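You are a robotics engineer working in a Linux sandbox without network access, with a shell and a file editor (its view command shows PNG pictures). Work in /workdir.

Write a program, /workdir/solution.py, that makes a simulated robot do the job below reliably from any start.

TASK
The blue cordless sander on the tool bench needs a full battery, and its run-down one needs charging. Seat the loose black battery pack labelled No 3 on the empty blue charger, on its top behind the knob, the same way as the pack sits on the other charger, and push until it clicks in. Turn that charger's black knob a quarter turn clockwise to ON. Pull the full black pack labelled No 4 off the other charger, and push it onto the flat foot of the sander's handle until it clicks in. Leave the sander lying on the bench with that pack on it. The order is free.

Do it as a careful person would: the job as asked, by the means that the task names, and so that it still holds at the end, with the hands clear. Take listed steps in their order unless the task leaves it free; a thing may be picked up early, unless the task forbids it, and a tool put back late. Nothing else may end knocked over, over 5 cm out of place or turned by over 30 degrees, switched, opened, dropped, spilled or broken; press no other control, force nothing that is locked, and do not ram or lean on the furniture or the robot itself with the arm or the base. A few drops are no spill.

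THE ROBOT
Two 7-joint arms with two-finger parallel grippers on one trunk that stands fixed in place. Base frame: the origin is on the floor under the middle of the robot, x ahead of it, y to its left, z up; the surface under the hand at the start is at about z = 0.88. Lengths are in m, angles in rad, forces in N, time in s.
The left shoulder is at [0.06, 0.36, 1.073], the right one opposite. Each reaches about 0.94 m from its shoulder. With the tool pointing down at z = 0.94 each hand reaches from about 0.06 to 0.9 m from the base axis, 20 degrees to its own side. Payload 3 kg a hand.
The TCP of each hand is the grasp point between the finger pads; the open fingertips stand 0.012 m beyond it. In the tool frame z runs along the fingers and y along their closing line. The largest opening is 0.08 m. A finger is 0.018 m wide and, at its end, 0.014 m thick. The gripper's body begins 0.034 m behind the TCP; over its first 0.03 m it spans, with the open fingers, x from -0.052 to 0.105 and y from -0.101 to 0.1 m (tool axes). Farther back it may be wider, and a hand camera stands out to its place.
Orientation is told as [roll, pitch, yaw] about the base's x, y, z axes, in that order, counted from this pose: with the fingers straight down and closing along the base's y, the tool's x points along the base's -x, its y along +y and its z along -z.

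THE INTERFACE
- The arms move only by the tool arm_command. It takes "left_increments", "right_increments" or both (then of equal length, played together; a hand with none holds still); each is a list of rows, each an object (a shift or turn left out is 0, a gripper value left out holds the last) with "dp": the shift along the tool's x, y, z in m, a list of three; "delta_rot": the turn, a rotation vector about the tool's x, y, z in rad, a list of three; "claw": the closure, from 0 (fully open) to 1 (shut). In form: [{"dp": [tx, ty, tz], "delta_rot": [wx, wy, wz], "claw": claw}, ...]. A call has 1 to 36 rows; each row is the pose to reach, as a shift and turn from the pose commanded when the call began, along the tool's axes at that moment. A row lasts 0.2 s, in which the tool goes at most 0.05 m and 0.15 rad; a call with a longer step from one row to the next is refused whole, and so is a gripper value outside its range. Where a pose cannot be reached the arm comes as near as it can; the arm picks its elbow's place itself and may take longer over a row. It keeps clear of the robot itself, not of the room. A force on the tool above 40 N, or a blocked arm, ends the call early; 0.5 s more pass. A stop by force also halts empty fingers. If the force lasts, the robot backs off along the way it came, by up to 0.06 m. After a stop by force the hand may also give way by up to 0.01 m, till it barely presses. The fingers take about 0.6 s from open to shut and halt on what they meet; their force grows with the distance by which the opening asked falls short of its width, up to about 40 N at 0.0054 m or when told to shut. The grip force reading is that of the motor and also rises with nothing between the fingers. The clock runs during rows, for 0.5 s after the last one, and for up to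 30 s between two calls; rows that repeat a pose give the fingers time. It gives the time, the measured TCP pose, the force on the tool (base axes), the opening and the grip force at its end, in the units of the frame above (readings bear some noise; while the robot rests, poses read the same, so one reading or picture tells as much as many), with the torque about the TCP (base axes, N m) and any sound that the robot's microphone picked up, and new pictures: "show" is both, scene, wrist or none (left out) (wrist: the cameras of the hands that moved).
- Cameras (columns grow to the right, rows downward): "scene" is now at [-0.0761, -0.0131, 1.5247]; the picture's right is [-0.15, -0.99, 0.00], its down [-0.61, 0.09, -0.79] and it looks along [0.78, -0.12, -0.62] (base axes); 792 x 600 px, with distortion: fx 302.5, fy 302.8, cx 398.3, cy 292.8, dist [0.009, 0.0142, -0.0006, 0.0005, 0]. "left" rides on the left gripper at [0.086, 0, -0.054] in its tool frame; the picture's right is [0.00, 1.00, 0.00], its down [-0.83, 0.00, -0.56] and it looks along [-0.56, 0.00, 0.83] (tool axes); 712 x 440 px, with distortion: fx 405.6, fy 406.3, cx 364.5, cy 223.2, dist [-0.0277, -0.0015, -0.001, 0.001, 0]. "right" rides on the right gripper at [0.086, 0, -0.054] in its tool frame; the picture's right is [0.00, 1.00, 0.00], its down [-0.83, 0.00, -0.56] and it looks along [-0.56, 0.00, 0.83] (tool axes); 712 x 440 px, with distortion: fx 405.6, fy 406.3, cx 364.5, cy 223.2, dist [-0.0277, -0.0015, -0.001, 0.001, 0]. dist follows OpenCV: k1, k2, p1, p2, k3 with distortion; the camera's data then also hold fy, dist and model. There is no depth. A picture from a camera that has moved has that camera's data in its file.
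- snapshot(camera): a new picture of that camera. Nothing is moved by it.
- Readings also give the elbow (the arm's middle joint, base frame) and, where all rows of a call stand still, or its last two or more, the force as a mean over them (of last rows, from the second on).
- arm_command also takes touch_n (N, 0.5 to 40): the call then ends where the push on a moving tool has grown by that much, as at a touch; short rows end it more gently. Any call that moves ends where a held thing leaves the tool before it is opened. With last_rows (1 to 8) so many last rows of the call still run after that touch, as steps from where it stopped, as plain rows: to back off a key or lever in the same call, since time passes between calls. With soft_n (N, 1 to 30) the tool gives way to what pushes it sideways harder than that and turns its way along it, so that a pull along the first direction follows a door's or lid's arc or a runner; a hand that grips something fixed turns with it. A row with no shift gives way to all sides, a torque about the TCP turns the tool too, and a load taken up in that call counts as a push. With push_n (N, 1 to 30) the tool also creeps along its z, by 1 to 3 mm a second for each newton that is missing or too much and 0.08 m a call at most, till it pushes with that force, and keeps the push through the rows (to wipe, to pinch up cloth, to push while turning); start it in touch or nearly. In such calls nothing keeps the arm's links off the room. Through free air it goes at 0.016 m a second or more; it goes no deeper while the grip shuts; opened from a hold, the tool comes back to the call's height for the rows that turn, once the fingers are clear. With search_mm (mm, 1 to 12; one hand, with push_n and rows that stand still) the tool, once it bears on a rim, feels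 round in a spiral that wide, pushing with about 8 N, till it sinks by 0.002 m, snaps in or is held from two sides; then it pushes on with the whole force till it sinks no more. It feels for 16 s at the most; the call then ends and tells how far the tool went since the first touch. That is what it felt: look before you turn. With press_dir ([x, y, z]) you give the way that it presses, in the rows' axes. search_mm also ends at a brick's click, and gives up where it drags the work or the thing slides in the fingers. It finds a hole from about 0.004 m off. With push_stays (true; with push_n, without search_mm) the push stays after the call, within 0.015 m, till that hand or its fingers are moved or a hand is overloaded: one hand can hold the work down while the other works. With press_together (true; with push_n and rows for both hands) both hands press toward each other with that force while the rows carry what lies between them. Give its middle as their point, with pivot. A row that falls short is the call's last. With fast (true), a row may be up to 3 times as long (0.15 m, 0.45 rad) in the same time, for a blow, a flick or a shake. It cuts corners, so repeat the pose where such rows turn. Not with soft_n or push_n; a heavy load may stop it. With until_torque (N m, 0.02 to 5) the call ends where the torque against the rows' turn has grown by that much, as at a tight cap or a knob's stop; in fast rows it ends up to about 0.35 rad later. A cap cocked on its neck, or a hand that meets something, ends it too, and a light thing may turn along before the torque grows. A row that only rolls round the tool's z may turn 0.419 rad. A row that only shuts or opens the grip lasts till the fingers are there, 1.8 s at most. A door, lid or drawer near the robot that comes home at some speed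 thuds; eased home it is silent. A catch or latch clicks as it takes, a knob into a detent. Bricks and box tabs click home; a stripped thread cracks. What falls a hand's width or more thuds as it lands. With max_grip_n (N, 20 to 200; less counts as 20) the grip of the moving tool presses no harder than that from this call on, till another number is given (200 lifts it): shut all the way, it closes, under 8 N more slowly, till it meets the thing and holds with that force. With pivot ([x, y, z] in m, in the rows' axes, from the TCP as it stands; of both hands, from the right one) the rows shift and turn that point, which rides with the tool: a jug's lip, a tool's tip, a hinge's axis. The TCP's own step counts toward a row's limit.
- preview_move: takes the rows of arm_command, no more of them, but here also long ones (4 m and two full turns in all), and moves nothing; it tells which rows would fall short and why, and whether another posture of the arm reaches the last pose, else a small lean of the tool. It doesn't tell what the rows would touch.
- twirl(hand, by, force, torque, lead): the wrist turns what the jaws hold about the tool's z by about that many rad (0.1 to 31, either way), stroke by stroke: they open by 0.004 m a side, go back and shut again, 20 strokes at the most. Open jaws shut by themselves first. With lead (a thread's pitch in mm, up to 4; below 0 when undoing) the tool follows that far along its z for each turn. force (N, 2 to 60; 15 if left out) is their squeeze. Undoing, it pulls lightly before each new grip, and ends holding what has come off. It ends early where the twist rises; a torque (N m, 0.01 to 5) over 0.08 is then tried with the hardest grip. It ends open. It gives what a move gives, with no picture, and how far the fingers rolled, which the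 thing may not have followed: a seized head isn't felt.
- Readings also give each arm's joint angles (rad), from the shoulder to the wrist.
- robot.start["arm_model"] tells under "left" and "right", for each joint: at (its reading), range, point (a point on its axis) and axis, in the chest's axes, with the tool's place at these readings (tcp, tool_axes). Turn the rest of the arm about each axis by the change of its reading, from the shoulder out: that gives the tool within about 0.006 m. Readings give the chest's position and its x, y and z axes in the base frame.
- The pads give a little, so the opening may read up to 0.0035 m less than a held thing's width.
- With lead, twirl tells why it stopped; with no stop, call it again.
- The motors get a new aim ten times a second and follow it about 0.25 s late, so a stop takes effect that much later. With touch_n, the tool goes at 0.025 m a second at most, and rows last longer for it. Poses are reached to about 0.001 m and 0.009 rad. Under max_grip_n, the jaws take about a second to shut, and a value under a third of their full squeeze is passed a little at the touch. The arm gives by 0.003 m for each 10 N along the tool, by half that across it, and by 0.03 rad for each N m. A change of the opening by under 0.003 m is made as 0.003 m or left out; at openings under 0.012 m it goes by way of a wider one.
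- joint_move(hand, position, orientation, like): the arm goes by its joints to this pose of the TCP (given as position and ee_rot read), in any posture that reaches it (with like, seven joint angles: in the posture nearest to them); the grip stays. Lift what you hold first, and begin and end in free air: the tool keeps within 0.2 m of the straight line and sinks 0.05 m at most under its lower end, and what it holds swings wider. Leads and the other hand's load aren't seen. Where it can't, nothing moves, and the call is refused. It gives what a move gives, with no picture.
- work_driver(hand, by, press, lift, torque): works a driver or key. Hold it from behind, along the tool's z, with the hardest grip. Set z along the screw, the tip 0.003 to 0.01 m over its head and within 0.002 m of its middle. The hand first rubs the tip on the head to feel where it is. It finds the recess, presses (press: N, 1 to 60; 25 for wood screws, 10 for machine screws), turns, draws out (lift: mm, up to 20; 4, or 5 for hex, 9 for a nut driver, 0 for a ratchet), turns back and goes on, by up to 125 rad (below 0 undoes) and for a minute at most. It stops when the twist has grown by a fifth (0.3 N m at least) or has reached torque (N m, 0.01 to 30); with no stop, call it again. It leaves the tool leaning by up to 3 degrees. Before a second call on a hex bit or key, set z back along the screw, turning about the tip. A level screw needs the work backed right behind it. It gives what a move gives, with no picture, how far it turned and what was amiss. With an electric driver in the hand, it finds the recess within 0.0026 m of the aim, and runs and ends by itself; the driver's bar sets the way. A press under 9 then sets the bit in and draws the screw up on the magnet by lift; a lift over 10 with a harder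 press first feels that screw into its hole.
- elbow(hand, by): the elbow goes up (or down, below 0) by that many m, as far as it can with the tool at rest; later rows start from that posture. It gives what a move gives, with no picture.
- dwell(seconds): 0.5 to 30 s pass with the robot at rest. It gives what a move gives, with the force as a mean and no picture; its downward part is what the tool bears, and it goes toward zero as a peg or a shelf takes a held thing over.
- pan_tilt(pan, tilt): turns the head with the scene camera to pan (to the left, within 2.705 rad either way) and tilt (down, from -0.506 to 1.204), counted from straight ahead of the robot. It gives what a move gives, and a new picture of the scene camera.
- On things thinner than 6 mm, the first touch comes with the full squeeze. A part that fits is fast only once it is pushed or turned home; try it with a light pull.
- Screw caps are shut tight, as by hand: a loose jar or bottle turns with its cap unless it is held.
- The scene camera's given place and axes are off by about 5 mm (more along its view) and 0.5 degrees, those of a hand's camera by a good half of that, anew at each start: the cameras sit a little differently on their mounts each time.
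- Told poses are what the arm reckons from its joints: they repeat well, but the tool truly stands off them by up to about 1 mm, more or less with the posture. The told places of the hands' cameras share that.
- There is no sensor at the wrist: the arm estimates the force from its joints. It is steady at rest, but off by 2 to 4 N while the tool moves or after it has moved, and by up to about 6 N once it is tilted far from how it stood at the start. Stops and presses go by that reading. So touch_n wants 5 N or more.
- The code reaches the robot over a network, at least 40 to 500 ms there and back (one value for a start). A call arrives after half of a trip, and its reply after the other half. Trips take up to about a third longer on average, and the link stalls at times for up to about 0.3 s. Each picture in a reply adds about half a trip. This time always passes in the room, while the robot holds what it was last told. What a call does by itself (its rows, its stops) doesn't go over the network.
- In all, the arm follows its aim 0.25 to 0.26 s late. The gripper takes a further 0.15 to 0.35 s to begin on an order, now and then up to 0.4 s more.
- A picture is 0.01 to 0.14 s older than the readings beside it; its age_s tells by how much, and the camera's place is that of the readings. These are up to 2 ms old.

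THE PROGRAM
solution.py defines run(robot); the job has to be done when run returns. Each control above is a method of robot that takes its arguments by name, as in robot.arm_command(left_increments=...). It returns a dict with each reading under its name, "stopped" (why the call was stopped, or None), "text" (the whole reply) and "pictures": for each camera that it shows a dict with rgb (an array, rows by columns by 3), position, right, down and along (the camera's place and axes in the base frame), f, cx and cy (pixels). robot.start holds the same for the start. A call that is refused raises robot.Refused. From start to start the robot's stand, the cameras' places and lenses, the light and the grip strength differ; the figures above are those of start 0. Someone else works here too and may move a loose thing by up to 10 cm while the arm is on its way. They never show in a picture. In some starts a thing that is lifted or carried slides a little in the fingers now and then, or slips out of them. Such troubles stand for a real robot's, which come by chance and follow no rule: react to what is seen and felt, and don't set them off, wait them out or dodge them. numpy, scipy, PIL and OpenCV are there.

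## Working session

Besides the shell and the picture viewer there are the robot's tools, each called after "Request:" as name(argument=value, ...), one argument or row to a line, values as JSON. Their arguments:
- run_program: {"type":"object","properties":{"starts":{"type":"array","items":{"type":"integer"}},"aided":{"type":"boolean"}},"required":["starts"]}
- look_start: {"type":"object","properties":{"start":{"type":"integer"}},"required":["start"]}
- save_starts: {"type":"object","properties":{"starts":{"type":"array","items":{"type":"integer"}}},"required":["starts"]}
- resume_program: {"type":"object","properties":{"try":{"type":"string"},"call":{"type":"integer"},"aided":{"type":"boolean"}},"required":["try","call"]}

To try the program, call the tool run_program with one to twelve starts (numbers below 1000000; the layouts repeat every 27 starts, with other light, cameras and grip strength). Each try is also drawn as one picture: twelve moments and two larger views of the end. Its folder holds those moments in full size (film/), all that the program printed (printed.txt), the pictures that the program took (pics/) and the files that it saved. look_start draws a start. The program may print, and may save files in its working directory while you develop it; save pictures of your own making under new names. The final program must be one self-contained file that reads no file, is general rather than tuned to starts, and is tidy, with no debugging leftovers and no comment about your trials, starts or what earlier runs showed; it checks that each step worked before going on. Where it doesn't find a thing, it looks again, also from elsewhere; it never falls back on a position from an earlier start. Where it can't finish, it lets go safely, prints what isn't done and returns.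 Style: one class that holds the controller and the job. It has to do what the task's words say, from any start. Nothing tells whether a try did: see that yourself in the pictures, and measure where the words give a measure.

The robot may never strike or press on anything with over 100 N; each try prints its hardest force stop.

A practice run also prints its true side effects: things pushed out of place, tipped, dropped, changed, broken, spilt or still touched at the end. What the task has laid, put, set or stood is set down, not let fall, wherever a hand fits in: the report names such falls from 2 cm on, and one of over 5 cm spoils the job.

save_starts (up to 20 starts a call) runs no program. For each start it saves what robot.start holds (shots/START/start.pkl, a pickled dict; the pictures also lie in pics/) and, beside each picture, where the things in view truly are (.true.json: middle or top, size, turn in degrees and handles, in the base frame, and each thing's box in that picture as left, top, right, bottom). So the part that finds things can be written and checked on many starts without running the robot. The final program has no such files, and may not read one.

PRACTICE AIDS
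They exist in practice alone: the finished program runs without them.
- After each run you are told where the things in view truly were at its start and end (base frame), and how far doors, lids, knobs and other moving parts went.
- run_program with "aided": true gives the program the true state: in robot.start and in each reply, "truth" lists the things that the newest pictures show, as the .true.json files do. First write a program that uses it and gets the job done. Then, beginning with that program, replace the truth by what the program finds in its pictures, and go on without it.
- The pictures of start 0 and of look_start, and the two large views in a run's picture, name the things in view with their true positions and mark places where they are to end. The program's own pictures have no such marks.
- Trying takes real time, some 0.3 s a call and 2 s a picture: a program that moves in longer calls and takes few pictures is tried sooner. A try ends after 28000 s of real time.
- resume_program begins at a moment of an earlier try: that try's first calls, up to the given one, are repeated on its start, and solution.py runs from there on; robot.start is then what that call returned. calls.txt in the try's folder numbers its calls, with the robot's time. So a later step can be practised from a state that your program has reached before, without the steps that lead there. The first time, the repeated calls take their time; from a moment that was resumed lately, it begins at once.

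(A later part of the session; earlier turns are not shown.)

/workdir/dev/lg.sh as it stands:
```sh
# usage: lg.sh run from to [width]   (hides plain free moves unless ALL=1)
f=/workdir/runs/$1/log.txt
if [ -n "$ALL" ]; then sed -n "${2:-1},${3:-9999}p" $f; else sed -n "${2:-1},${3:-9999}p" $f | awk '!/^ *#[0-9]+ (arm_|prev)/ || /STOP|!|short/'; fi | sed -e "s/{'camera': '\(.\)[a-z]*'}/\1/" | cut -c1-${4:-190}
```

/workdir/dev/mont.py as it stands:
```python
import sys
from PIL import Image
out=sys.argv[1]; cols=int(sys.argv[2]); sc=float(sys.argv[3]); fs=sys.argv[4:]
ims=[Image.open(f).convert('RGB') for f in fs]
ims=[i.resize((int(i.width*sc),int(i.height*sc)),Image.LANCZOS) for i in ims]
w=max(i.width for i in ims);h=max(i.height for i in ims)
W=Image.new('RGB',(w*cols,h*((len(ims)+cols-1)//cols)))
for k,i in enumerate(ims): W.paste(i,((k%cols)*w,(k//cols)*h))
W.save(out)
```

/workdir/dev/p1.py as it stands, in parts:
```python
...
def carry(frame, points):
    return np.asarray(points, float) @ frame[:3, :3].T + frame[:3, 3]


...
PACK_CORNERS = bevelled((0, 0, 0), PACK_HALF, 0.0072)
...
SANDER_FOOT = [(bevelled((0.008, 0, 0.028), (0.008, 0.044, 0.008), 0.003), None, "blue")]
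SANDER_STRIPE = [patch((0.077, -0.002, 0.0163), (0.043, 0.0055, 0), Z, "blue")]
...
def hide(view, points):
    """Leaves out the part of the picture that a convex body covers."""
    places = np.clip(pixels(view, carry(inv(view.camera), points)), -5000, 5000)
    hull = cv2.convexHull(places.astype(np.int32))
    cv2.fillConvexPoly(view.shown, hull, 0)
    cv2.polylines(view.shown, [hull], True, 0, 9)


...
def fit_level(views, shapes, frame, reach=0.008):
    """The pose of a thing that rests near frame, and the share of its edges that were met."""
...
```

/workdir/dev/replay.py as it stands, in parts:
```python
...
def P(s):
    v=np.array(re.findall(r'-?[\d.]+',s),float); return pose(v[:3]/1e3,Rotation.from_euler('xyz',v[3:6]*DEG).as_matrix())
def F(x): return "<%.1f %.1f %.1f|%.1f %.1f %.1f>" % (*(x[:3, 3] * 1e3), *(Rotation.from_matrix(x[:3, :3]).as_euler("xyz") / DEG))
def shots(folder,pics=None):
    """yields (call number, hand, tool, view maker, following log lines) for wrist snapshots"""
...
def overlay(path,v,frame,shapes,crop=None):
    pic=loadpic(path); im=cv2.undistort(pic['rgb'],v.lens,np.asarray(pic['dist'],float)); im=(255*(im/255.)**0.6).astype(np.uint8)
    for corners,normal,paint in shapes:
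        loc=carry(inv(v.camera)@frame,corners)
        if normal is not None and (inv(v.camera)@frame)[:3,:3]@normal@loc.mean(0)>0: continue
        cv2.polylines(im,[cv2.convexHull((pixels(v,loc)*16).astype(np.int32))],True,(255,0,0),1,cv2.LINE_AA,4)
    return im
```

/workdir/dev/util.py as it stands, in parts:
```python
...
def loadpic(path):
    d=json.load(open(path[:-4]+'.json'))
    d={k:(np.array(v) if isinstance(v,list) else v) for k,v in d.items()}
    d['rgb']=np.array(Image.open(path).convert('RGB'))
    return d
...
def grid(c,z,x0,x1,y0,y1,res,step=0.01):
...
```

View /workdir/runs/014_start1/film.png

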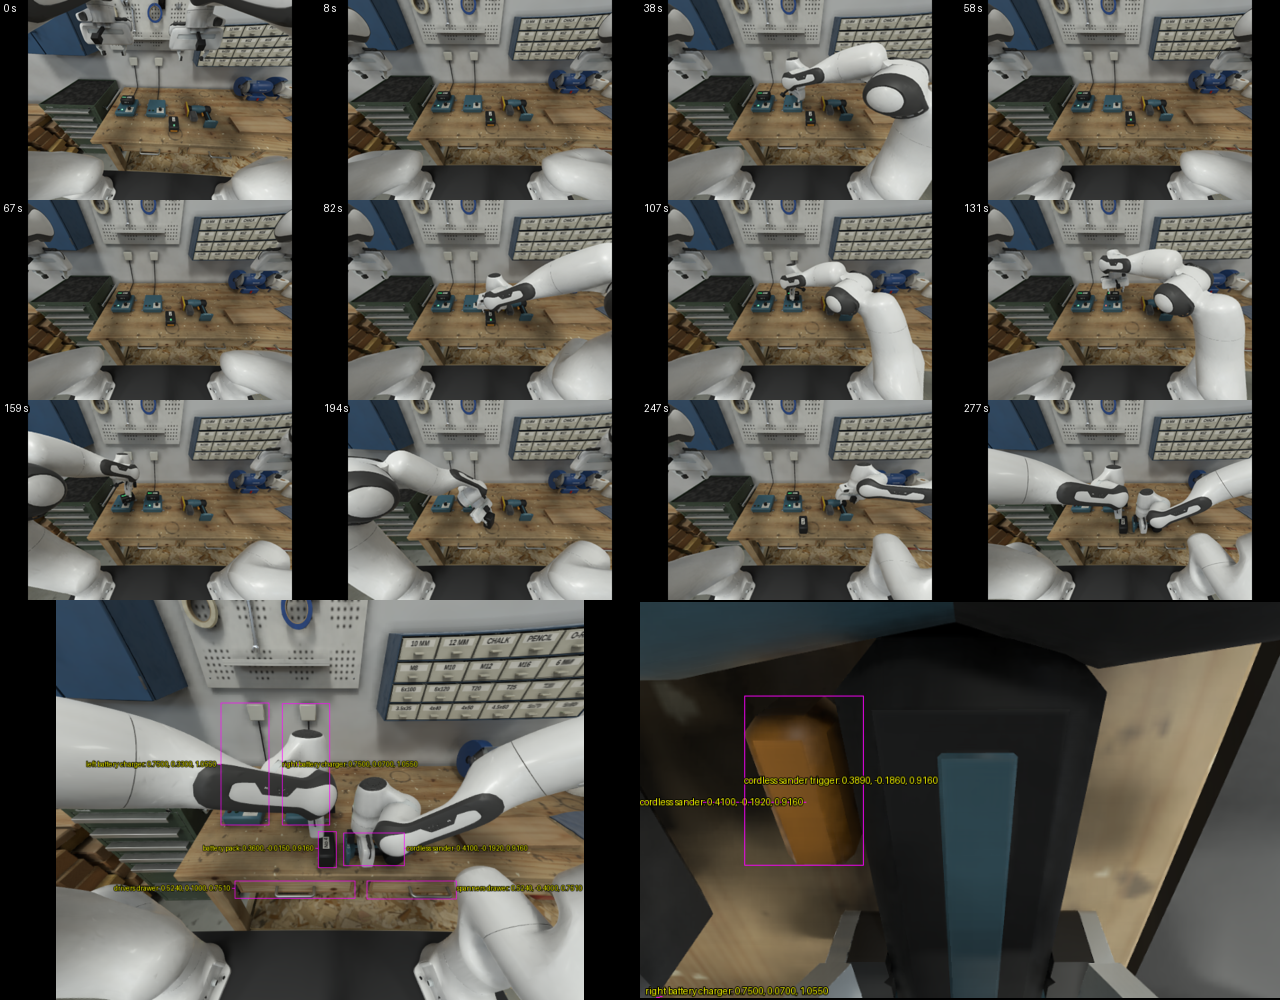

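```bash
cd /workdir; mkdir -p data/r14; for s in 0 1 2; do mkdir -p data/r14/s$s; cp runs/014_start$s/log.txt runs/014_start$s/pics/* data/r14/s$s/ 2>/dev/null; ls data/r14/s$s/*.png | wc -l; done; ls data/r14/s1/*.png | tail -8; n=$(grep -n '>hold_sander' runs/014_start0/log.txt | cut -d: -f1); sh dev/lg.sh 014_start0 $n $((n+70)) 200
```

```text
51
44
45
data/r14/s1/145_right.png
data/r14/s1/152_right.png
data/r14/s1/161_left.png
data/r14/s1/163_left.png
data/r14/s1/165_left.png
data/r14/s1/167_left.png
data/r14/s1/169_left.png
data/r14/s1/172_left.png
  >hold_sander right
   #158 arm_  r n1 t374 p[379.9,-520.2,1281.0] r[-0.4,-0.2,0.1] F[0.2,1.0,-0.7] o79.9 q[39,-50,-37,118,-29,104,6] !stops so far: 1,the hardest at 40 N
   #159 arm_  l n20 t379 p[409.7,233.4,1160.3] r[0.0,0.0,13.6] F[-2.5,-0.6,-1.8] o79.9 q[47,-37,-22,138,-13,78,46] !stops so far: 1,the hardest at 40 N
   #160 arm_  l n10 t382 p[381.0,519.0,1282.4] r[0.1,0.0,0.2] F[-0.2,0.1,0.4] o79.9 q[41,-51,-37,118,-29,105,7] !stops so far: 1,the hardest at 40 N
   #161 arm_  r n20 t387 p[449.1,-464.9,1095.7] r[-0.1,-0.2,129.7] F[-1.5,-0.1,-0.8] o79.9 q[70,-75,-59,136,-56,99,-96] !stops so far: 1,the hardest at 40 N
   #162 arm_  r n9 t390 p[477.1,-443.5,1023.6] r[-0.3,0.0,179.8] F[-1.3,-0.3,-0.9] o79.9 q[78,-83,-68,138,-69,98,-140] !stops so far: 1,the hardest at 40 N
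   #163 snap r Tb(377 -198 916 y-150 t90)
   =refit_sander True <417.8 -440.7 915.8|0.0 0.0 -0.4> 
   #164 arm_  r n1 t392 p[477.1,-443.6,1023.6] r[-0.3,0.0,179.8] F[-1.2,-0.3,-0.9] o64.0 q[78,-83,-68,138,-69,98,-140] !stops so far: 1,the hardest at 40 N
   #165 arm_  r n2 t393 p[476.5,-442.9,974.1] r[0.3,-0.1,179.8] F[0.0,0.0,-0.5] o64.0 q[76,-80,-75,142,-72,92,-141] !stops so far: 1,the hardest at 40 N
   #166 arm_ {'touch_n': 8} r n11 t396 p[476.4,-443.2,923.8] r[0.3,0.0,179.8] F[-0.8,1.0,1.3] o64.0 q[76,-81,-82,144,-79,88,-140] !stops so far: 1,the hardest at 40 N
   #167 arm_  r n1 t398 p[476.3,-443.3,923.9] r[-0.1,0.0,-180.0] F[-1.1,1.0,0.4] o40.0 q[75,-81,-82,144,-79,87,-141] !stops so far: 1,the hardest at 40 N
  >slide_sander <406.0 -251.5 915.1|0.0 0.0 -60.1>,arr
   #168 arm_  r n27 t404 p[434.3,-302.8,921.8] r[0.0,0.2,120.1] F[-0.4,-0.5,0.6] o40.0 q[87,-74,-81,152,-75,81,-61] !stops so far: 1,the hardest at 40 N
  >line_up left,0
   #169 arm_  l n20 t409 p[361.0,-140.5,1071.5] r[-0.2,-4.4,-57.2] F[0.5,1.4,0.1] o79.9 q[76,4,-17,115,1,57,1] !stops so far: 1,the hardest at 40 N
   #170 arm_  l n3 t410 p[360.0,-177.2,1060.0] r[-0.2,-4.8,-60.3] F[-0.5,1.5,1.2] o79.9 q[76,10,-16,109,3,56,-2] !stops so far: 1,the hardest at 40 N
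   #171 snap l Tc(406.7 -251 916 y-60 t90)
   =fit_pack (0.678,<376.2 -198.9 915.1|-90.0 0.0 30.0>)  
   =accept_pack True <376.2 -198.9 915.8|-90.0 0.0 30.0> held None 
   =refit_sander False <407.2 -251.0 913.5|-0.1 -0.2 -60.3> 
  =line_up False  
  >line_up left,0
   #172 arm_  l n5 t413 p[363.1,-177.1,1059.9] r[0.2,-5.1,-59.9] F[-1.3,0.3,0.6] o79.9 q[76,10,-16,109,3,56,-1] !stops so far: 1,the hardest at 40 N
   #173 snap l
   =fit_pack (0.683,<376.1 -198.9 915.6|-90.0 0.0 30.0>)  
   =accept_pack True <376.1 -198.9 915.8|-90.0 0.0 30.0> held None 
   =refit_sander False <407.2 -251.0 913.5|-0.1 -0.2 -60.3> 
  =line_up False  
  >line_up left,0.003
   #174 arm_  l n5 t415 p[363.9,-176.7,1060.3] r[-0.2,-4.9,-60.4] F[-1.6,-0.6,0.4] o79.9 q[76,10,-16,109,4,57,-2] !stops so far: 1,the hardest at 40 N
   #175 snap l Tc(406.7 -252 916 y-60 t90)
   =fit_pack (0.712,<376.1 -198.7 915.4|-90.0 0.0 29.9>)  
   =accept_pack True <376.1 -198.7 915.8|-90.0 0.0 29.9> held None 
   =refit_sander False <407.2 -251.0 913.5|-0.1 -0.2 -60.3> 
  =line_up False  
  >line_up left,-0.003
   #176 arm_  l n5 t418 p[363.1,-176.0,1060.2] r[0.2,-5.1,-59.9] F[-1.2,-0.8,0.5] o79.9 q[76,10,-16,109,3,56,-1] !stops so far: 1,the hardest at 40 N
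   #177 snap l
   =fit_pack (0.707,<376.2 -199.0 915.3|-90.0 0.0 29.8>)  
   =accept_pack True <376.2 -199.0 915.8|-90.0 0.0 29.8> held None 
   =refit_sander False <407.2 -251.0 913.5|-0.1 -0.2 -60.3> 
  =line_up False  
  >line_up left,0.005
   #178 arm_  l n5 t420 p[364.0,-176.9,1060.3] r[0.0,-4.9,-60.3] F[-2.0,-0.3,-0.5] o79.9 q[76,10,-16,109,3,56,-2] !stops so far: 1,the hardest at 40 N
   #179 snap l
   =fit_pack (0.700,<376.2 -199.0 915.3|-90.0 0.0 29.8>)  
   =accept_pack True <376.2 -199.0 915.8|-90.0 0.0 29.8> held None 
   =refit_sander False <407.2 -251.0 913.5|-0.1 -0.2 -60.3> 
  =line_up False  
  >line_up left,-0.005
   #180 arm_  l n5 t423 p[362.7,-176.9,1059.5] r[0.0,-4.9,-60.3] F[-0.7,0.2,0.7] o79.9 q[76,10,-16,109,3,56,-2] !stops so far: 1,the hardest at 40 N
   #181 snap l
   =fit_pack (0.717,<376.1 -199.2 915.2|-90.0 -0.0 30.0>)  
   =accept_pack True <376.1 -199.2 915.8|-90.0 -0.0 30.0> held None 
   =refit_sander False <407.2 -251.0 913.5|-0.1 -0.2 -60.3> 
  =line_up False  
  EXC in fit_sander RuntimeError('the pack does not click in')
 Traceback (most recent call last):
  File "solution.py", line 1174, in run
    try: _run(_Tap(robot))
         ~~~~^^^^^^^^^^^^^
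  File "solution.py", line 1100, in run
    BatterySwap(robot).run()
    ~~~~~~~~~~~~~~~~~~~~~~^^
  File "solution.py", line 1094, in run
    self.fit_sander()
    ~~~~~~~~~~~~~~~^^
  File "solution.py", line 1153, in g
    try: r = fn(*a, **k)
             ~~^^^^^^^^^
```

```bash
cd /workdir
grep -n "STOP" runs/014_start0/log.txt | grep -v TOUCH | cut -c1-330; n=$(grep -n "STOP" runs/014_start0/log.txt | grep -v TOUCH | head -1 | cut -d: -f1); ALL=1 sh dev/lg.sh 014_start0 $((n-12)) $((n+14)) 200 | sed 's/!stops so.*//'
cat > dev/t8.py <<'E'
from replay import *
from PIL import Image
ims=[]
for s in (0,1,2):
    for n,f,tool,make,lines in shots('data/r14/s%d'%s):
        r=[l for l in lines[:5] if 'refit_sander False' in l]
        if r:
            v=make(); sander=P(re.findall(r'<.*?>',r[0])[0]); pack=P(re.findall(r'<.*?>',[l for l in lines if 'accept_pack' in l][0])[0])
            hide(v,carry(pack,PACK_CORNERS))
            for name,sh in (('foot',SANDER_FOOT),('stripe',SANDER_STRIPE),('both',SANDER_FOOT+SANDER_STRIPE)):
                fr,met=fit_level([v],sh,sander,0.012); print(s,name,F(sander),F(fr),met)
            im=overlay(f,v,sander,SANDER_FOOT+SANDER_STRIPE); ims.append(im); break
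Image.fromarray(np.vstack(ims[:2])).save('pics/m.png')
E
python3 dev/t8.py
```

```text
110:  #66 arm_ {'until_torque': 0.8} r n21 t148 p[540.7,-65.5,959.8] r[0.1,0.0,-46.4] F[-0.1,-1.1,0.7] o11.3 q[78,16,-48,122,15,48,67] STOP row 21 (right hand): the torque grew by the amount asked; the commanded pose is now the me !heard: click
131:    #79 arm_  l n1 t180 p[630.1,230.1,960.7] r[-0.1,0.2,-90.3] F[0.6,-1.2,2.7] o72.0 q[15,14,-2,118,0,49,-78] STOP row 1 (left hand): the force on the tool passed its limit at 40 N (the readings are from a !stops so far: 1,the hardest at 40 N
   >let_go right
    #58 arm_  r n1 t129 p[630.5,-30.9,961.0] r[-0.1,-0.2,90.1] F[-0.4,0.4,-2.1] o79.9 q[54,28,-28,100,15,56,-70]
    #59 arm_  r n4 t130 p[631.4,-33.0,1036.0] r[-0.1,-0.2,90.1] F[1.1,0.4,-0.4] o79.9 q[54,23,-28,96,12,64,-68]
  =seat True  
 >switch_on 
  #60 arm_  r n15 t134 p[551.3,-62.8,1065.9] r[0.0,17.2,14.8] F[0.3,-0.6,0.2] o79.9 q[63,19,-38,97,14,86,7]
  #61 snap r Tb(630 -30 960 y-90 t0)
  =knob_angle (0.803,1.263)  
  #62 arm_  r n1 t136 p[551.3,-62.7,1066.0] r[0.0,17.2,14.8] F[0.3,-0.6,0.2] o40.0 q[63,19,-38,97,14,86,7]
  #63 arm_  r n9 t139 p[541.5,-65.7,1000.7] r[-0.1,0.1,45.8] F[0.0,-0.4,0.3] o40.0 q[65,9,-34,120,6,53,-19]
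  #64 arm_ {'touch_n': 8} r n9 t142 p[541.5,-65.8,959.8] r[0.2,-0.2,45.8] F[-0.6,-1.3,0.8] o40.0 q[66,13,-36,122,11,47,-22]
  #65 arm_  r n1 t143 p[540.6,-65.3,959.8] r[0.2,-0.2,45.1] F[-2.6,-0.2,1.9] o11.1 q[67,13,-36,122,10,47,-21]
  #66 arm_ {'until_torque': 0.8} r n21 t148 p[540.7,-65.5,959.8] r[0.1,0.0,-46.4] F[-0.1,-1.1,0.7] o11.3 q[78,16,-48,122,15,48,67] STOP row 21 (right hand): the torque grew by the amount asked; the co
  >let_go right,0.500
   #67 arm_  r n1 t150 p[540.7,-65.5,959.9] r[0.1,0.1,-47.0] F[0.2,-0.1,0.1] o40.3 q[78,16,-48,122,15,48,68]
   #68 arm_  r n4 t152 p[541.0,-65.2,1034.7] r[0.1,0.1,-47.0] F[-0.6,0.1,-1.0] o40.3 q[80,7,-50,118,7,57,74]
  #69 arm_  r n1 t153 p[541.1,-65.5,1034.7] r[0.1,0.1,-47.0] F[-0.5,0.0,-0.8] o79.9 q[80,7,-50,118,7,57,74]
  #70 arm_  r n13 t157 p[551.2,-63.4,1066.5] r[0.1,17.2,14.9] F[-0.7,0.8,-1.3] o79.9 q[66,19,-42,96,16,87,5]
  #71 snap r
  =knob_angle (-0.733,1.250)  
 >fit_sander 
  >lay_pack right
   #72 arm_  r n18 t168 p[380.0,-519.1,1280.3] r[0.1,-0.1,0.2] F[-0.9,0.4,-0.5] o79.9 q[44,-53,-38,118,-31,106,9]
   #73 prev  every row is in reach
   #74 prev  every row is in reach
   =plan (left,G20,<381.2 -155.5 909.1|0.0 0.0 90.0>)  6.5s
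   >pick_up left,G20
0 foot <407.2 -251.0 913.5|-0.1 -0.2 -60.3> <409.8 -257.5 913.7|-0.1 -0.2 -59.8> 0.32608695652173914
0 stripe <407.2 -251.0 913.5|-0.1 -0.2 -60.3> <412.1 -256.3 913.6|-0.1 -0.2 -63.5> 0.11538461538461539
0 both <407.2 -251.0 913.5|-0.1 -0.2 -60.3> <407.2 -255.2 916.2|-0.1 -0.2 -59.6> 0.25
1 foot <360.2 -76.4 914.3|0.1 -0.1 -89.6> <360.2 -84.2 915.7|0.1 -0.1 -88.9> 0.34782608695652173
1 stripe <360.2 -76.4 914.3|0.1 -0.1 -89.6> <361.7 -86.0 914.5|0.1 -0.1 -93.2> 0.11538461538461539
1 both <360.2 -76.4 914.3|0.1 -0.1 -89.6> <359.2 -81.5 917.7|0.1 -0.1 -89.5> 0.25
2 foot <404.9 -201.7 914.0|-0.5 0.0 -59.8> <406.3 -206.7 915.3|-0.5 0.0 -59.8> 0.3333333333333333
2 stripe <404.9 -201.7 914.0|-0.5 0.0 -59.8> <411.2 -206.1 914.1|-0.5 0.0 -64.8> 0.15384615384615385
2 both <404.9 -201.7 914.0|-0.5 0.0 -59.8> <406.3 -206.8 915.3|-0.5 0.0 -59.7> 0.2702702702702703
```

View /workdir/pics/m.png

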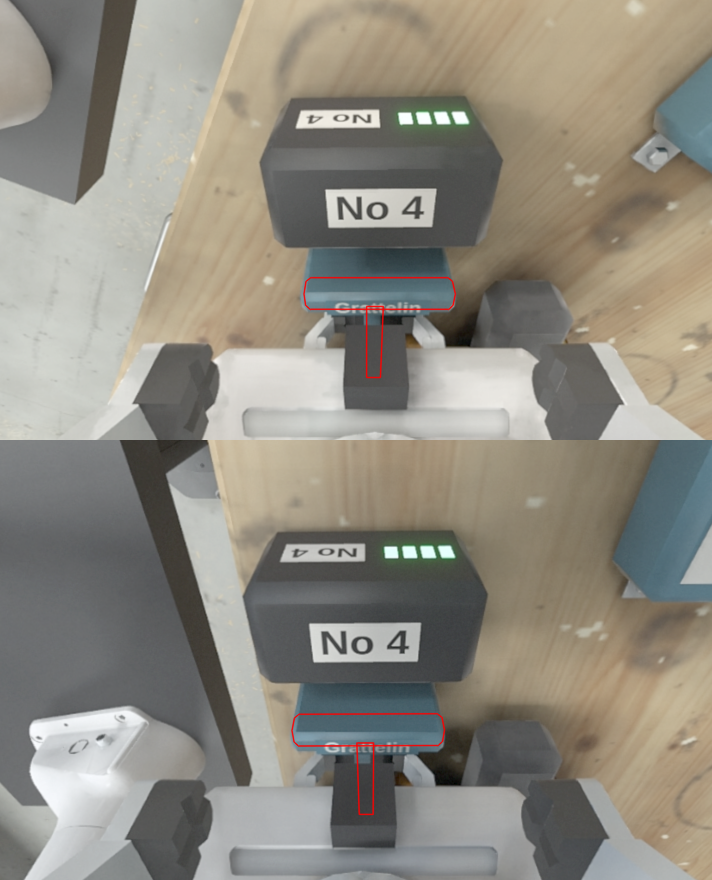

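```bash
cd /workdir; grep -n "STOP" runs/014_start0/log.txt | sed -n 2,3p | grep -o "STOP.*" ; ALL=1 sh dev/lg.sh 014_start0 124 260 200 | sed 's/!stops so.*//' | grep -v "^ *#[0-9]* arm_  " | grep -v identify | cut -c1-170 | head -90; sed -n 1,60p dev/util.py
```

```text
STOP row 1 (left hand): the force on the tool passed its limit at 40 N (the readings are from a !stops so far: 1,the hardest at 40 N
STOP row 8 (left hand): TOUCH; the commanded pose now lies on the row's line,as far along as t !stops so far: 1,the hardest at 40 N
   >pick_up left,G20
    #76 snap l
    =fit_pack (0.823,<629.0 230.5 960.5|0.0 0.0 90.0>)  
    =accept_pack True <629.0 230.5 960.4|0.0 0.0 90.0> held None 
    #78 arm_ {'touch_n': 8} l n12 t178 p[629.2,230.4,960.9] r[-0.1,0.2,-90.4] F[1.1,-0.7,1.8] o79.9 q[15,14,-2,118,0,49,-78]
    #81 snap l
    =fit_held_pack (0.986,<-0.1 -0.7 25.3|180.0 -0.7 -0.3>)  
    =still_held True <629.1 230.3 960.1|0.0 0.4 90.0> held <-0.1 -0.7 25.3|180.0 -0.7 -0.3> 
    >recover left
     #82 arm_ {'touch_n': 7} l n20 t186 p[629.8,230.2,956.2] r[-0.1,0.2,-90.3] F[0.0,-0.2,1.8] o72.1 q[14,14,-1,118,0,48,-78] STOP row 8 (left hand): TOUCH; the commanded
     >let_go left
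     >find_pack 
      #86 snap l
      =fit_pack (0.721,<629.4 230.3 959.5|0.0 0.0 89.7>)  
      =fit_pack (-0.119,<629.7 232.6 960.4|-90.0 0.0 81.0>)  
      =fit_pack (-0.066,<614.5 244.3 985.0|-179.4 90.0 0.0>)  
      =fit_pack (-0.471,<648.4 209.7 960.2|-90.0 0.0 179.9>)  
      =accept_pack True <629.4 230.3 960.4|0.0 0.0 89.7> held None 
   =pick_up False  
   #87 prev  every row is in reach
   #88 prev  every row is in reach
   =plan (left,G20,<381.2 -155.5 909.1|0.0 0.0 90.0>)  7.1s
   >pick_up left,G20
    #90 snap l
    =fit_pack (0.839,<629.0 230.6 960.3|0.0 0.0 90.0>)  
    =accept_pack True <629.0 230.6 960.4|0.0 0.0 90.0> held None 
    #92 arm_ {'touch_n': 8} l n11 t208 p[629.4,231.5,961.4] r[-0.2,0.0,-90.0] F[0.1,-2.0,2.7] o79.9 q[13,14,-1,118,0,49,-77] 
    #95 snap l Tb(630 230 985 y-90 t0)
    =fit_held_pack (0.959,<-1.1 -1.2 1.3|179.8 -0.5 -0.1>)  
    =still_held True <628.4 230.1 984.8|-0.1 0.5 89.6> held <-1.1 -1.2 1.3|179.8 -0.5 -0.1> 
   =pick_up True  
   >set_down left,G20,<381.2 -155.5 909.1|0.0 0.0 90.0>
    >hover left,G20,<381.2 -155.5 909.1|0.0 0.0 90.0>
     #98 snap l Tb(383 -156 940 y-90 t0)
     =fit_held_pack (0.977,<-0.7 -1.0 1.5|179.6 -0.6 -0.1>)  
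     =still_held True <382.5 -155.9 940.0|-0.3 0.3 90.1> held <-0.7 -1.0 1.5|179.6 -0.6 -0.1> 
     #100 snap l Tb(382 -156 939 y-90 t1)
     =fit_held_pack (0.977,<-0.7 -1.1 1.1|179.6 -0.7 -0.2>)  
     =still_held True <381.4 -155.7 938.9|0.1 -0.1 90.1> held <-0.7 -1.1 1.1|179.6 -0.7 -0.2> 
    =hover True  
    #101 arm_ {'touch_n': 7} l n20 t228 p[382.8,-155.3,911.8] r[-0.2,0.6,-90.1] F[-1.3,-1.0,-3.3] o72.0 q[41,23,18,114,-10,46,-26] STOP row 18 (left hand): TOUCH; the com
    >let_go left
   #106 prev  every row is in reach
   #107 prev  every row is in reach
   =plan (right,G5,<381.2 -155.5 934.1|150.0 -90.0 0.0>)  6.9s
   >pick_up right,G5
    #110 snap r Tb(383 -157 910 y-90 t0)
    =fit_pack (0.766,<384.0 -157.2 908.1|0.0 0.0 89.8>)  
    =accept_pack True <384.0 -157.2 909.8|0.0 0.0 89.8> held None 
    #112 arm_ {'touch_n': 8} r n11 t256 p[384.3,-126.1,915.9] r[0.5,45.1,90.3] F[0.6,-0.7,0.6] o79.9 q[106,17,-59,134,-16,72,-36] 
    #115 snap r Tb(384 -157 935 y-90 t0)
    =fit_held_pack (1.000,<17.3 -0.5 26.8|-179.7 45.2 -179.3>)  
    =still_held True <384.7 -157.1 933.8|0.2 -0.4 89.6> held <17.3 -0.5 26.8|-179.7 45.2 -179.3> 
   =pick_up True  
   >set_down right,G5,<381.2 -155.5 934.1|150.0 -90.0 0.0>
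    >hover right,G5,<381.2 -155.5 934.1|150.0 -90.0 0.0>
     #118 snap r Tb(381 -157 965 y-81 t90)
     =fit_held_pack (0.960,<17.4 0.2 24.7|179.9 47.0 -179.3>)  
     =still_held True <381.6 -157.0 966.0|172.6 -88.3 -23.2> held <17.4 0.2 24.7|179.9 47.0 -179.3> 
     #120 snap r Tb(380 -155 964 y-25 t88)
     =fit_held_pack (0.960,<17.2 -0.4 25.3|179.9 47.0 -179.3>)  
     =still_held True <380.9 -155.0 964.3|-176.0 -89.8 -33.9> held <17.2 -0.4 25.3|179.9 47.0 -179.3> 
    =hover True  
    #121 arm_ {'touch_n': 7} r n20 t275 p[385.6,-157.3,966.5] r[-0.6,-43.3,151.2] F[0.4,1.7,-2.9] o72.1 q[109,-71,-87,138,-30,78,-95] STOP row 17 (right hand): TOUCH; the
    >let_go right
   #126 prev  every row is in reach
   #127 prev  every row is in reach
   =plan (left,G29,<376.2 -199.5 915.1|-90.0 0.0 29.9>)  6.6s
   >pick_up left,G29
    #130 snap l Tb(381 -155 935 y39 t90)
    =fit_pack (0.662,<376.5 -153.3 934.2|141.5 -90.0 0.0>)  
    =accept_pack True <381.2 -155.5 934.8|150.0 -90.0 0.0> held None 
    #132 arm_ {'touch_n': 8} l n11 t306 p[387.7,-145.2,966.4] r[0.1,-44.8,-120.0] F[1.2,0.5,3.5] o79.9 q[34,15,16,122,60,45,-116] STOP row 11 (left hand): TOUCH; the comm
    >recover left
     >let_go left
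     >find_pack 
      #138 snap r Tb(381 -155 935 y147 t90)
      =fit_pack (0.273,<391.9 -139.8 911.8|180.0 0.0 60.4>)  
      =fit_pack (0.914,<382.8 -154.1 931.2|150.5 -90.0 0.0>)  
      =fit_pack (-0.328,<388.2 -138.7 921.1|-90.0 0.0 61.2>)  
      =fit_pack (-0.252,<257.7 -191.4 934.7|-180.0 -90.0 0.0>)  
      =accept_pack True <382.8 -154.1 934.8|150.5 -90.0 0.0> held None 
   =pick_up False  
   #140 prev  every row is in reach
   #141 prev  every row is in reach
   =plan (left,G29,<376.2 -199.5 915.1|-90.0 0.0 29.9>)  7.0s
   >pick_up left,G29
    #144 snap l
import json,pickle,glob
import numpy as np, cv2
from PIL import Image
def loadpic(path):
    d=json.load(open(path[:-4]+'.json'))
    d={k:(np.array(v) if isinstance(v,list) else v) for k,v in d.items()}
    d['rgb']=np.array(Image.open(path).convert('RGB'))
    return d
def project(c,P):
    P=np.asarray(P,float)-c['position']
    z=P@c['along']; x=P@c['right']/z; y=P@c['down']/z
    k1,k2,p1,p2,k3=c.get('dist',np.zeros(5))
    r2=x*x+y*y; g=1+r2*(k1+r2*(k2+r2*k3))
    xd=x*g+2*p1*x*y+p2*(r2+2*x*x); yd=y*g+p1*(r2+2*y*y)+2*p2*x*y
    return np.stack([c['f']*xd+c['cx'],c.get('fy',c['f'])*yd+c['cy']],-1)
def ortho(c,z,x0,x1,y0,y1,res):
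    X,Y=np.meshgrid(np.arange(x1,x0,-res),np.arange(y1,y0,-res),indexing='ij')
    uv=project(c,np.stack([X,Y,np.full_like(X,z)],-1)).astype(np.float32)
    return cv2.remap(c['rgb'],uv[...,0],uv[...,1],cv2.INTER_CUBIC)
def grid(c,z,x0,x1,y0,y1,res,step=0.01):
    im=ortho(c,z,x0,x1,y0,y1,res)
    im=(255*(im/255.)**0.7).astype(np.uint8)
    ov=im.copy()
    for x in np.arange(np.ceil(x0/step)*step,x1,step):
        r=int(round((x1-x)/res)); cv2.line(ov,(0,r),(im.shape[1],r),(255,255,255),1)
    for y in np.arange(np.ceil(y0/step)*step,y1,step):
        q=int(round((y1-y)/res)); cv2.line(ov,(q,0),(q,im.shape[0]),(255,255,255),1)
    im=cv2.addWeighted(im,0.8,ov,0.2,0)
    for x in np.arange(np.ceil(x0/step/2)*step*2,x1,2*step):
        cv2.putText(im,'%.2f'%x,(0,int(round((x1-x)/res))+4),0,0.4,(255,0,0),1)
    for y in np.arange(np.ceil(y0/step/2)*step*2,y1,2*step):
        cv2.putText(im,'%.2f'%y,(int(round((y1-y)/res))-18,10),0,0.4,(255,0,0),1)
    return im
```

```bash
cd /workdir; grep -h -E "#(129|131|132|133|134|145|146|147|148) " runs/014_start0/log.txt | sed 's/!stops so.*//' | cut -c1-200; grep -h -E "STOP" runs/014_start[012]/log.txt | sed 's/!stops so.*//; s/; the commanded.*//' | cut -c1-200; cat > dev/t9.py <<'E'
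from replay import *
from PIL import Image
import util
fs=sorted(glob.glob('data/s0/*right.png')); print(fs)
E
python3 dev/t9.py; grep -n "refit_sander True" -B2 data/r14/s0/log.txt | cut -c1-150; ls data/r14/s0/*.png | tr '\n' ' '
```

```text
    #129 arm_  l n8 t301 p[414.2,-98.9,1018.6] r[0.1,-44.9,-120.1] F[-0.1,-2.1,2.9] o79.9 q[30,7,12,123,56,54,-114] 
    #131 arm_  l n1 t303 p[406.3,-111.3,1004.5] r[0.0,-44.9,-120.0] F[0.7,-1.7,2.2] o79.9 q[32,9,13,123,57,51,-114] 
    #132 arm_ {'touch_n': 8} l n11 t306 p[387.7,-145.2,966.4] r[0.1,-44.8,-120.0] F[1.2,0.5,3.5] o79.9 q[34,15,16,122,60,45,-116] STOP row 11 (left hand): TOUCH; the commanded pose now lies on the row
      #133 arm_  l n1 t307 p[387.8,-145.2,966.5] r[0.1,-44.8,-120.0] F[1.2,0.5,3.3] o79.9 q[34,15,16,122,60,45,-116] 
      #134 arm_  l n4 t309 p[413.9,-99.1,1019.2] r[0.1,-44.8,-120.0] F[0.8,-0.8,0.9] o79.9 q[30,7,13,123,56,54,-114] 
    #145 arm_  l n1 t342 p[408.7,-109.3,1004.8] r[0.0,-45.0,-119.6] F[0.3,-0.1,1.2] o79.9 q[29,9,16,123,57,51,-114] 
    #146 arm_ {'touch_n': 8} l n12 t345 p[388.6,-144.3,964.9] r[-0.1,-45.0,-119.1] F[1.3,-0.3,2.5] o79.9 q[31,15,19,122,60,44,-116] 
    #147 arm_  l n1 t347 p[388.1,-144.2,964.9] r[-0.2,-45.0,-119.1] F[-0.9,-1.0,1.8] o59.5 q[31,15,19,122,60,44,-116] 
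    #148 arm_  l n9 t350 p[388.5,-144.3,989.9] r[-0.2,-44.9,-119.1] F[-1.0,-1.2,-4.7] o59.5 q[31,12,18,122,58,46,-113] 
  #66 arm_ {'until_torque': 0.8} r n21 t148 p[540.7,-65.5,959.8] r[0.1,0.0,-46.4] F[-0.1,-1.1,0.7] o11.3 q[78,16,-48,122,15,48,67] STOP row 21 (right hand): the torque grew by the amount asked
    #79 arm_  l n1 t180 p[630.1,230.1,960.7] r[-0.1,0.2,-90.3] F[0.6,-1.2,2.7] o72.0 q[15,14,-2,118,0,49,-78] STOP row 1 (left hand): the force on the tool passed its limit at 40 N (the readings are f
     #82 arm_ {'touch_n': 7} l n20 t186 p[629.8,230.2,956.2] r[-0.1,0.2,-90.3] F[0.0,-0.2,1.8] o72.1 q[14,14,-1,118,0,48,-78] STOP row 8 (left hand): TOUCH
    #101 arm_ {'touch_n': 7} l n20 t228 p[382.8,-155.3,911.8] r[-0.2,0.6,-90.1] F[-1.3,-1.0,-3.3] o72.0 q[41,23,18,114,-10,46,-26] STOP row 18 (left hand): TOUCH
    #121 arm_ {'touch_n': 7} r n20 t275 p[385.6,-157.3,966.5] r[-0.6,-43.3,151.2] F[0.4,1.7,-2.9] o72.1 q[109,-71,-87,138,-30,78,-95] STOP row 17 (right hand): TOUCH
    #132 arm_ {'touch_n': 8} l n11 t306 p[387.7,-145.2,966.4] r[0.1,-44.8,-120.0] F[1.2,0.5,3.5] o79.9 q[34,15,16,122,60,45,-116] STOP row 11 (left hand): TOUCH
    #155 arm_ {'touch_n': 7} l n20 t370 p[403.5,-184.4,930.2] r[2.3,45.5,32.0] F[-2.1,0.9,-1.3] o59.5 q[44,33,3,96,45,72,55] STOP row 17 (left hand): TOUCH
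  #67 arm_ {'until_torque': 0.8} r n21 t124 p[539.9,34.7,959.5] r[0.0,0.1,-45.4] F[-0.5,-0.8,-0.7] o10.9 q[65,22,-28,109,13,52,77] STOP row 21 (right hand): the torque grew by the amount asked
     #83 arm_  l n20 t158 p[569.9,236.8,1050.1] r[-0.3,0.3,-82.7] F[-0.9,0.2,-0.8] o0.0 q[14,-2,0,125,0,58,-69] STOP row 9 (left hand): the held thing left the tool
    #100 arm_ {'touch_n': 7} l n20 t194 p[384.4,-51.2,966.2] r[0.3,-44.7,-119.9] F[0.2,-0.5,-4.2] o72.0 q[29,4,12,135,62,50,-124] STOP row 17 (left hand): TOUCH
    #120 arm_ {'touch_n': 7} r n20 t241 p[328.4,-16.2,927.6] r[-0.9,45.6,179.6] F[-0.1,0.4,-3.7] o59.5 q[94,-8,-34,154,-87,42,-47] STOP row 18 (right hand): TOUCH
  #68 arm_ {'until_torque': 0.8} r n21 t130 p[539.9,-14.8,959.9] r[0.0,-0.1,-45.0] F[0.9,-1.6,-0.6] o10.9 q[58,16,-23,116,8,49,75] STOP row 21 (right hand): the torque grew by the amount asked
    #89 arm_ {'touch_n': 7} l n20 t172 p[380.5,-104.4,910.6] r[-0.1,-0.1,-59.6] F[-1.7,0.4,-4.3] o72.0 q[62,16,-7,124,3,41,-6] STOP row 19 (left hand): TOUCH
    #109 arm_ {'touch_n': 7} r n20 t216 p[384.4,-107.8,966.6] r[-0.3,-43.3,150.4] F[0.7,-2.0,-5.6] o72.0 q[115,-36,-89,138,2,65,-118] STOP row 17 (right hand): TOUCH
    #128 arm_ {'touch_n': 7} l n20 t266 p[402.4,-135.0,928.6] r[1.0,45.3,30.6] F[-1.1,1.9,-4.2] o59.5 q[70,32,-31,104,59,81,43] STOP row 18 (left hand): TOUCH
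['data/s0/000_right.png', 'data/s0/001_right.png', 'data/s0/002_right.png', 'data/s0/004_right.png', 'data/s0/005_right.png', 'data/s0/007_right.png', 'data/s0/019_right.png', 'data/s0/020_right.png', 'data/s0/022_right.png', 'data/s0/023_right.png', 'data/s0/025_right.png', 'data/s0/026_right.png', 'data/s0/028_right.png', 'data/s0/029_right.png', 'data/s0/031_right.png', 'data/s0/032_right.png', 'data/s0/034_right.png', 'data/s0/035_right.png', 'data/s0/036_right.png', 'data/s0/038_right.png', 'data/s0/039_right.png', 'data/s0/041_right.png']
41-   #30 snap {'camera': 'right'}
42-   =search ((0.936,<410.0 -438.0 915.8|0.0 0.0 0.0>))  
43:   =refit_sander True <417.5 -441.1 915.8|0.0 0.0 0.0> 
--
292-   #162 arm_  r n9 t390 p[477.1,-443.5,1023.6] r[-0.3,0.0,179.8] F[-1.3,-0.3,-0.9] o79.9 q[78,-83,-68,138,-69,98,-140] !stops so far: 1,the hardes
293-   #163 snap {'camera': 'right'} Tb(377 -198 916 y-150 t90)
294:   =refit_sander True <417.8 -440.7 915.8|0.0 0.0 -0.4> 
data/r14/s0/000_left.png data/r14/s0/000_right.png data/r14/s0/000_scene.png data/r14/s0/004_scene.png data/r14/s0/005_scene.png data/r14/s0/007_left.png data/r14/s0/010_left.png data/r14/s0/013_left.png data/r14/s0/016_left.png data/r14/s0/018_left.png data/r14/s0/022_right.png data/r14/s0/025_right.png data/r14/s0/028_right.png data/r14/s0/031_right.png data/r14/s0/033_right.png data/r14/s0/036_scene.png data/r14/s0/037_scene.png data/r14/s0/039_right.png data/r14/s0/042_scene.png data/r14/s0/043_scene.png data/r14/s0/046_right.png data/r14/s0/053_right.png data/r14/s0/059_right.png data/r14/s0/063_right.png data/r14/s0/065_right.png data/r14/s0/078_right.png data/r14/s0/091_right.png data/r14/s0/097_left.png data/r14/s0/103_left.png data/r14/s0/109_left.png data/r14/s0/114_left.png data/r14/s0/120_left.png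 data/r14/s0/123_left.png data/r14/s0/125_left.png data/r14/s0/137_right.png data/r14/s0/143_right.png data/r14/s0/146_right.png data/r14/s0/149_right.png data/r14/s0/160_left.png data/r14/s0/169_right.png data/r14/s0/176_left.png data/r14/s0/182_left.png data/r14/s0/185_left.png data/r14/s0/187_left.png data/r14/s0/198_right.png data/r14/s0/207_left.png data/r14/s0/209_left.png data/r14/s0/211_left.png data/r14/s0/213_left.png data/r14/s0/215_left.png data/r14/s0/217_left.png 
```

```bash
cd /workdir; cat > dev/t9.py <<'E'
from replay import *
from PIL import Image
import util
ims=[]
for f in ('data/r14/s0/039_right.png','data/r14/s0/198_right.png'):
    c=loadpic(f); print(c['position'],c['along'])
    ims.append(util.grid(c,0.952,0.40,0.47,-0.50,-0.38,0.0002))
c=loadpic('data/r14/s1/161_left.png'); print(c['position'],c['along'])
a=util.grid(c,0.952,0.30,0.42,-0.13,-0.06,0.0002); ims.append(np.rot90(a,-1))
print([i.shape for i in ims])
Image.fromarray(np.vstack([i[:350,:600] for i in ims])).save('pics/m.png')
E
python3 dev/t9.py; python3 dev/mont.py pics/n.png 2 0.8 data/r14/s0/039_right.png data/r14/s0/198_right.png
```

```text
[ 0.4335 -0.5294  1.1716] [ 0.2051  0.3548 -0.9122]
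[ 0.5644 -0.4443  1.0775] [-0.5633  0.0054 -0.8263]
[0.3595 0.1    1.1052] [-0.0027 -0.6313 -0.7756]
[(350, 600, 3), (350, 600, 3), (350, 600, 3)]
```

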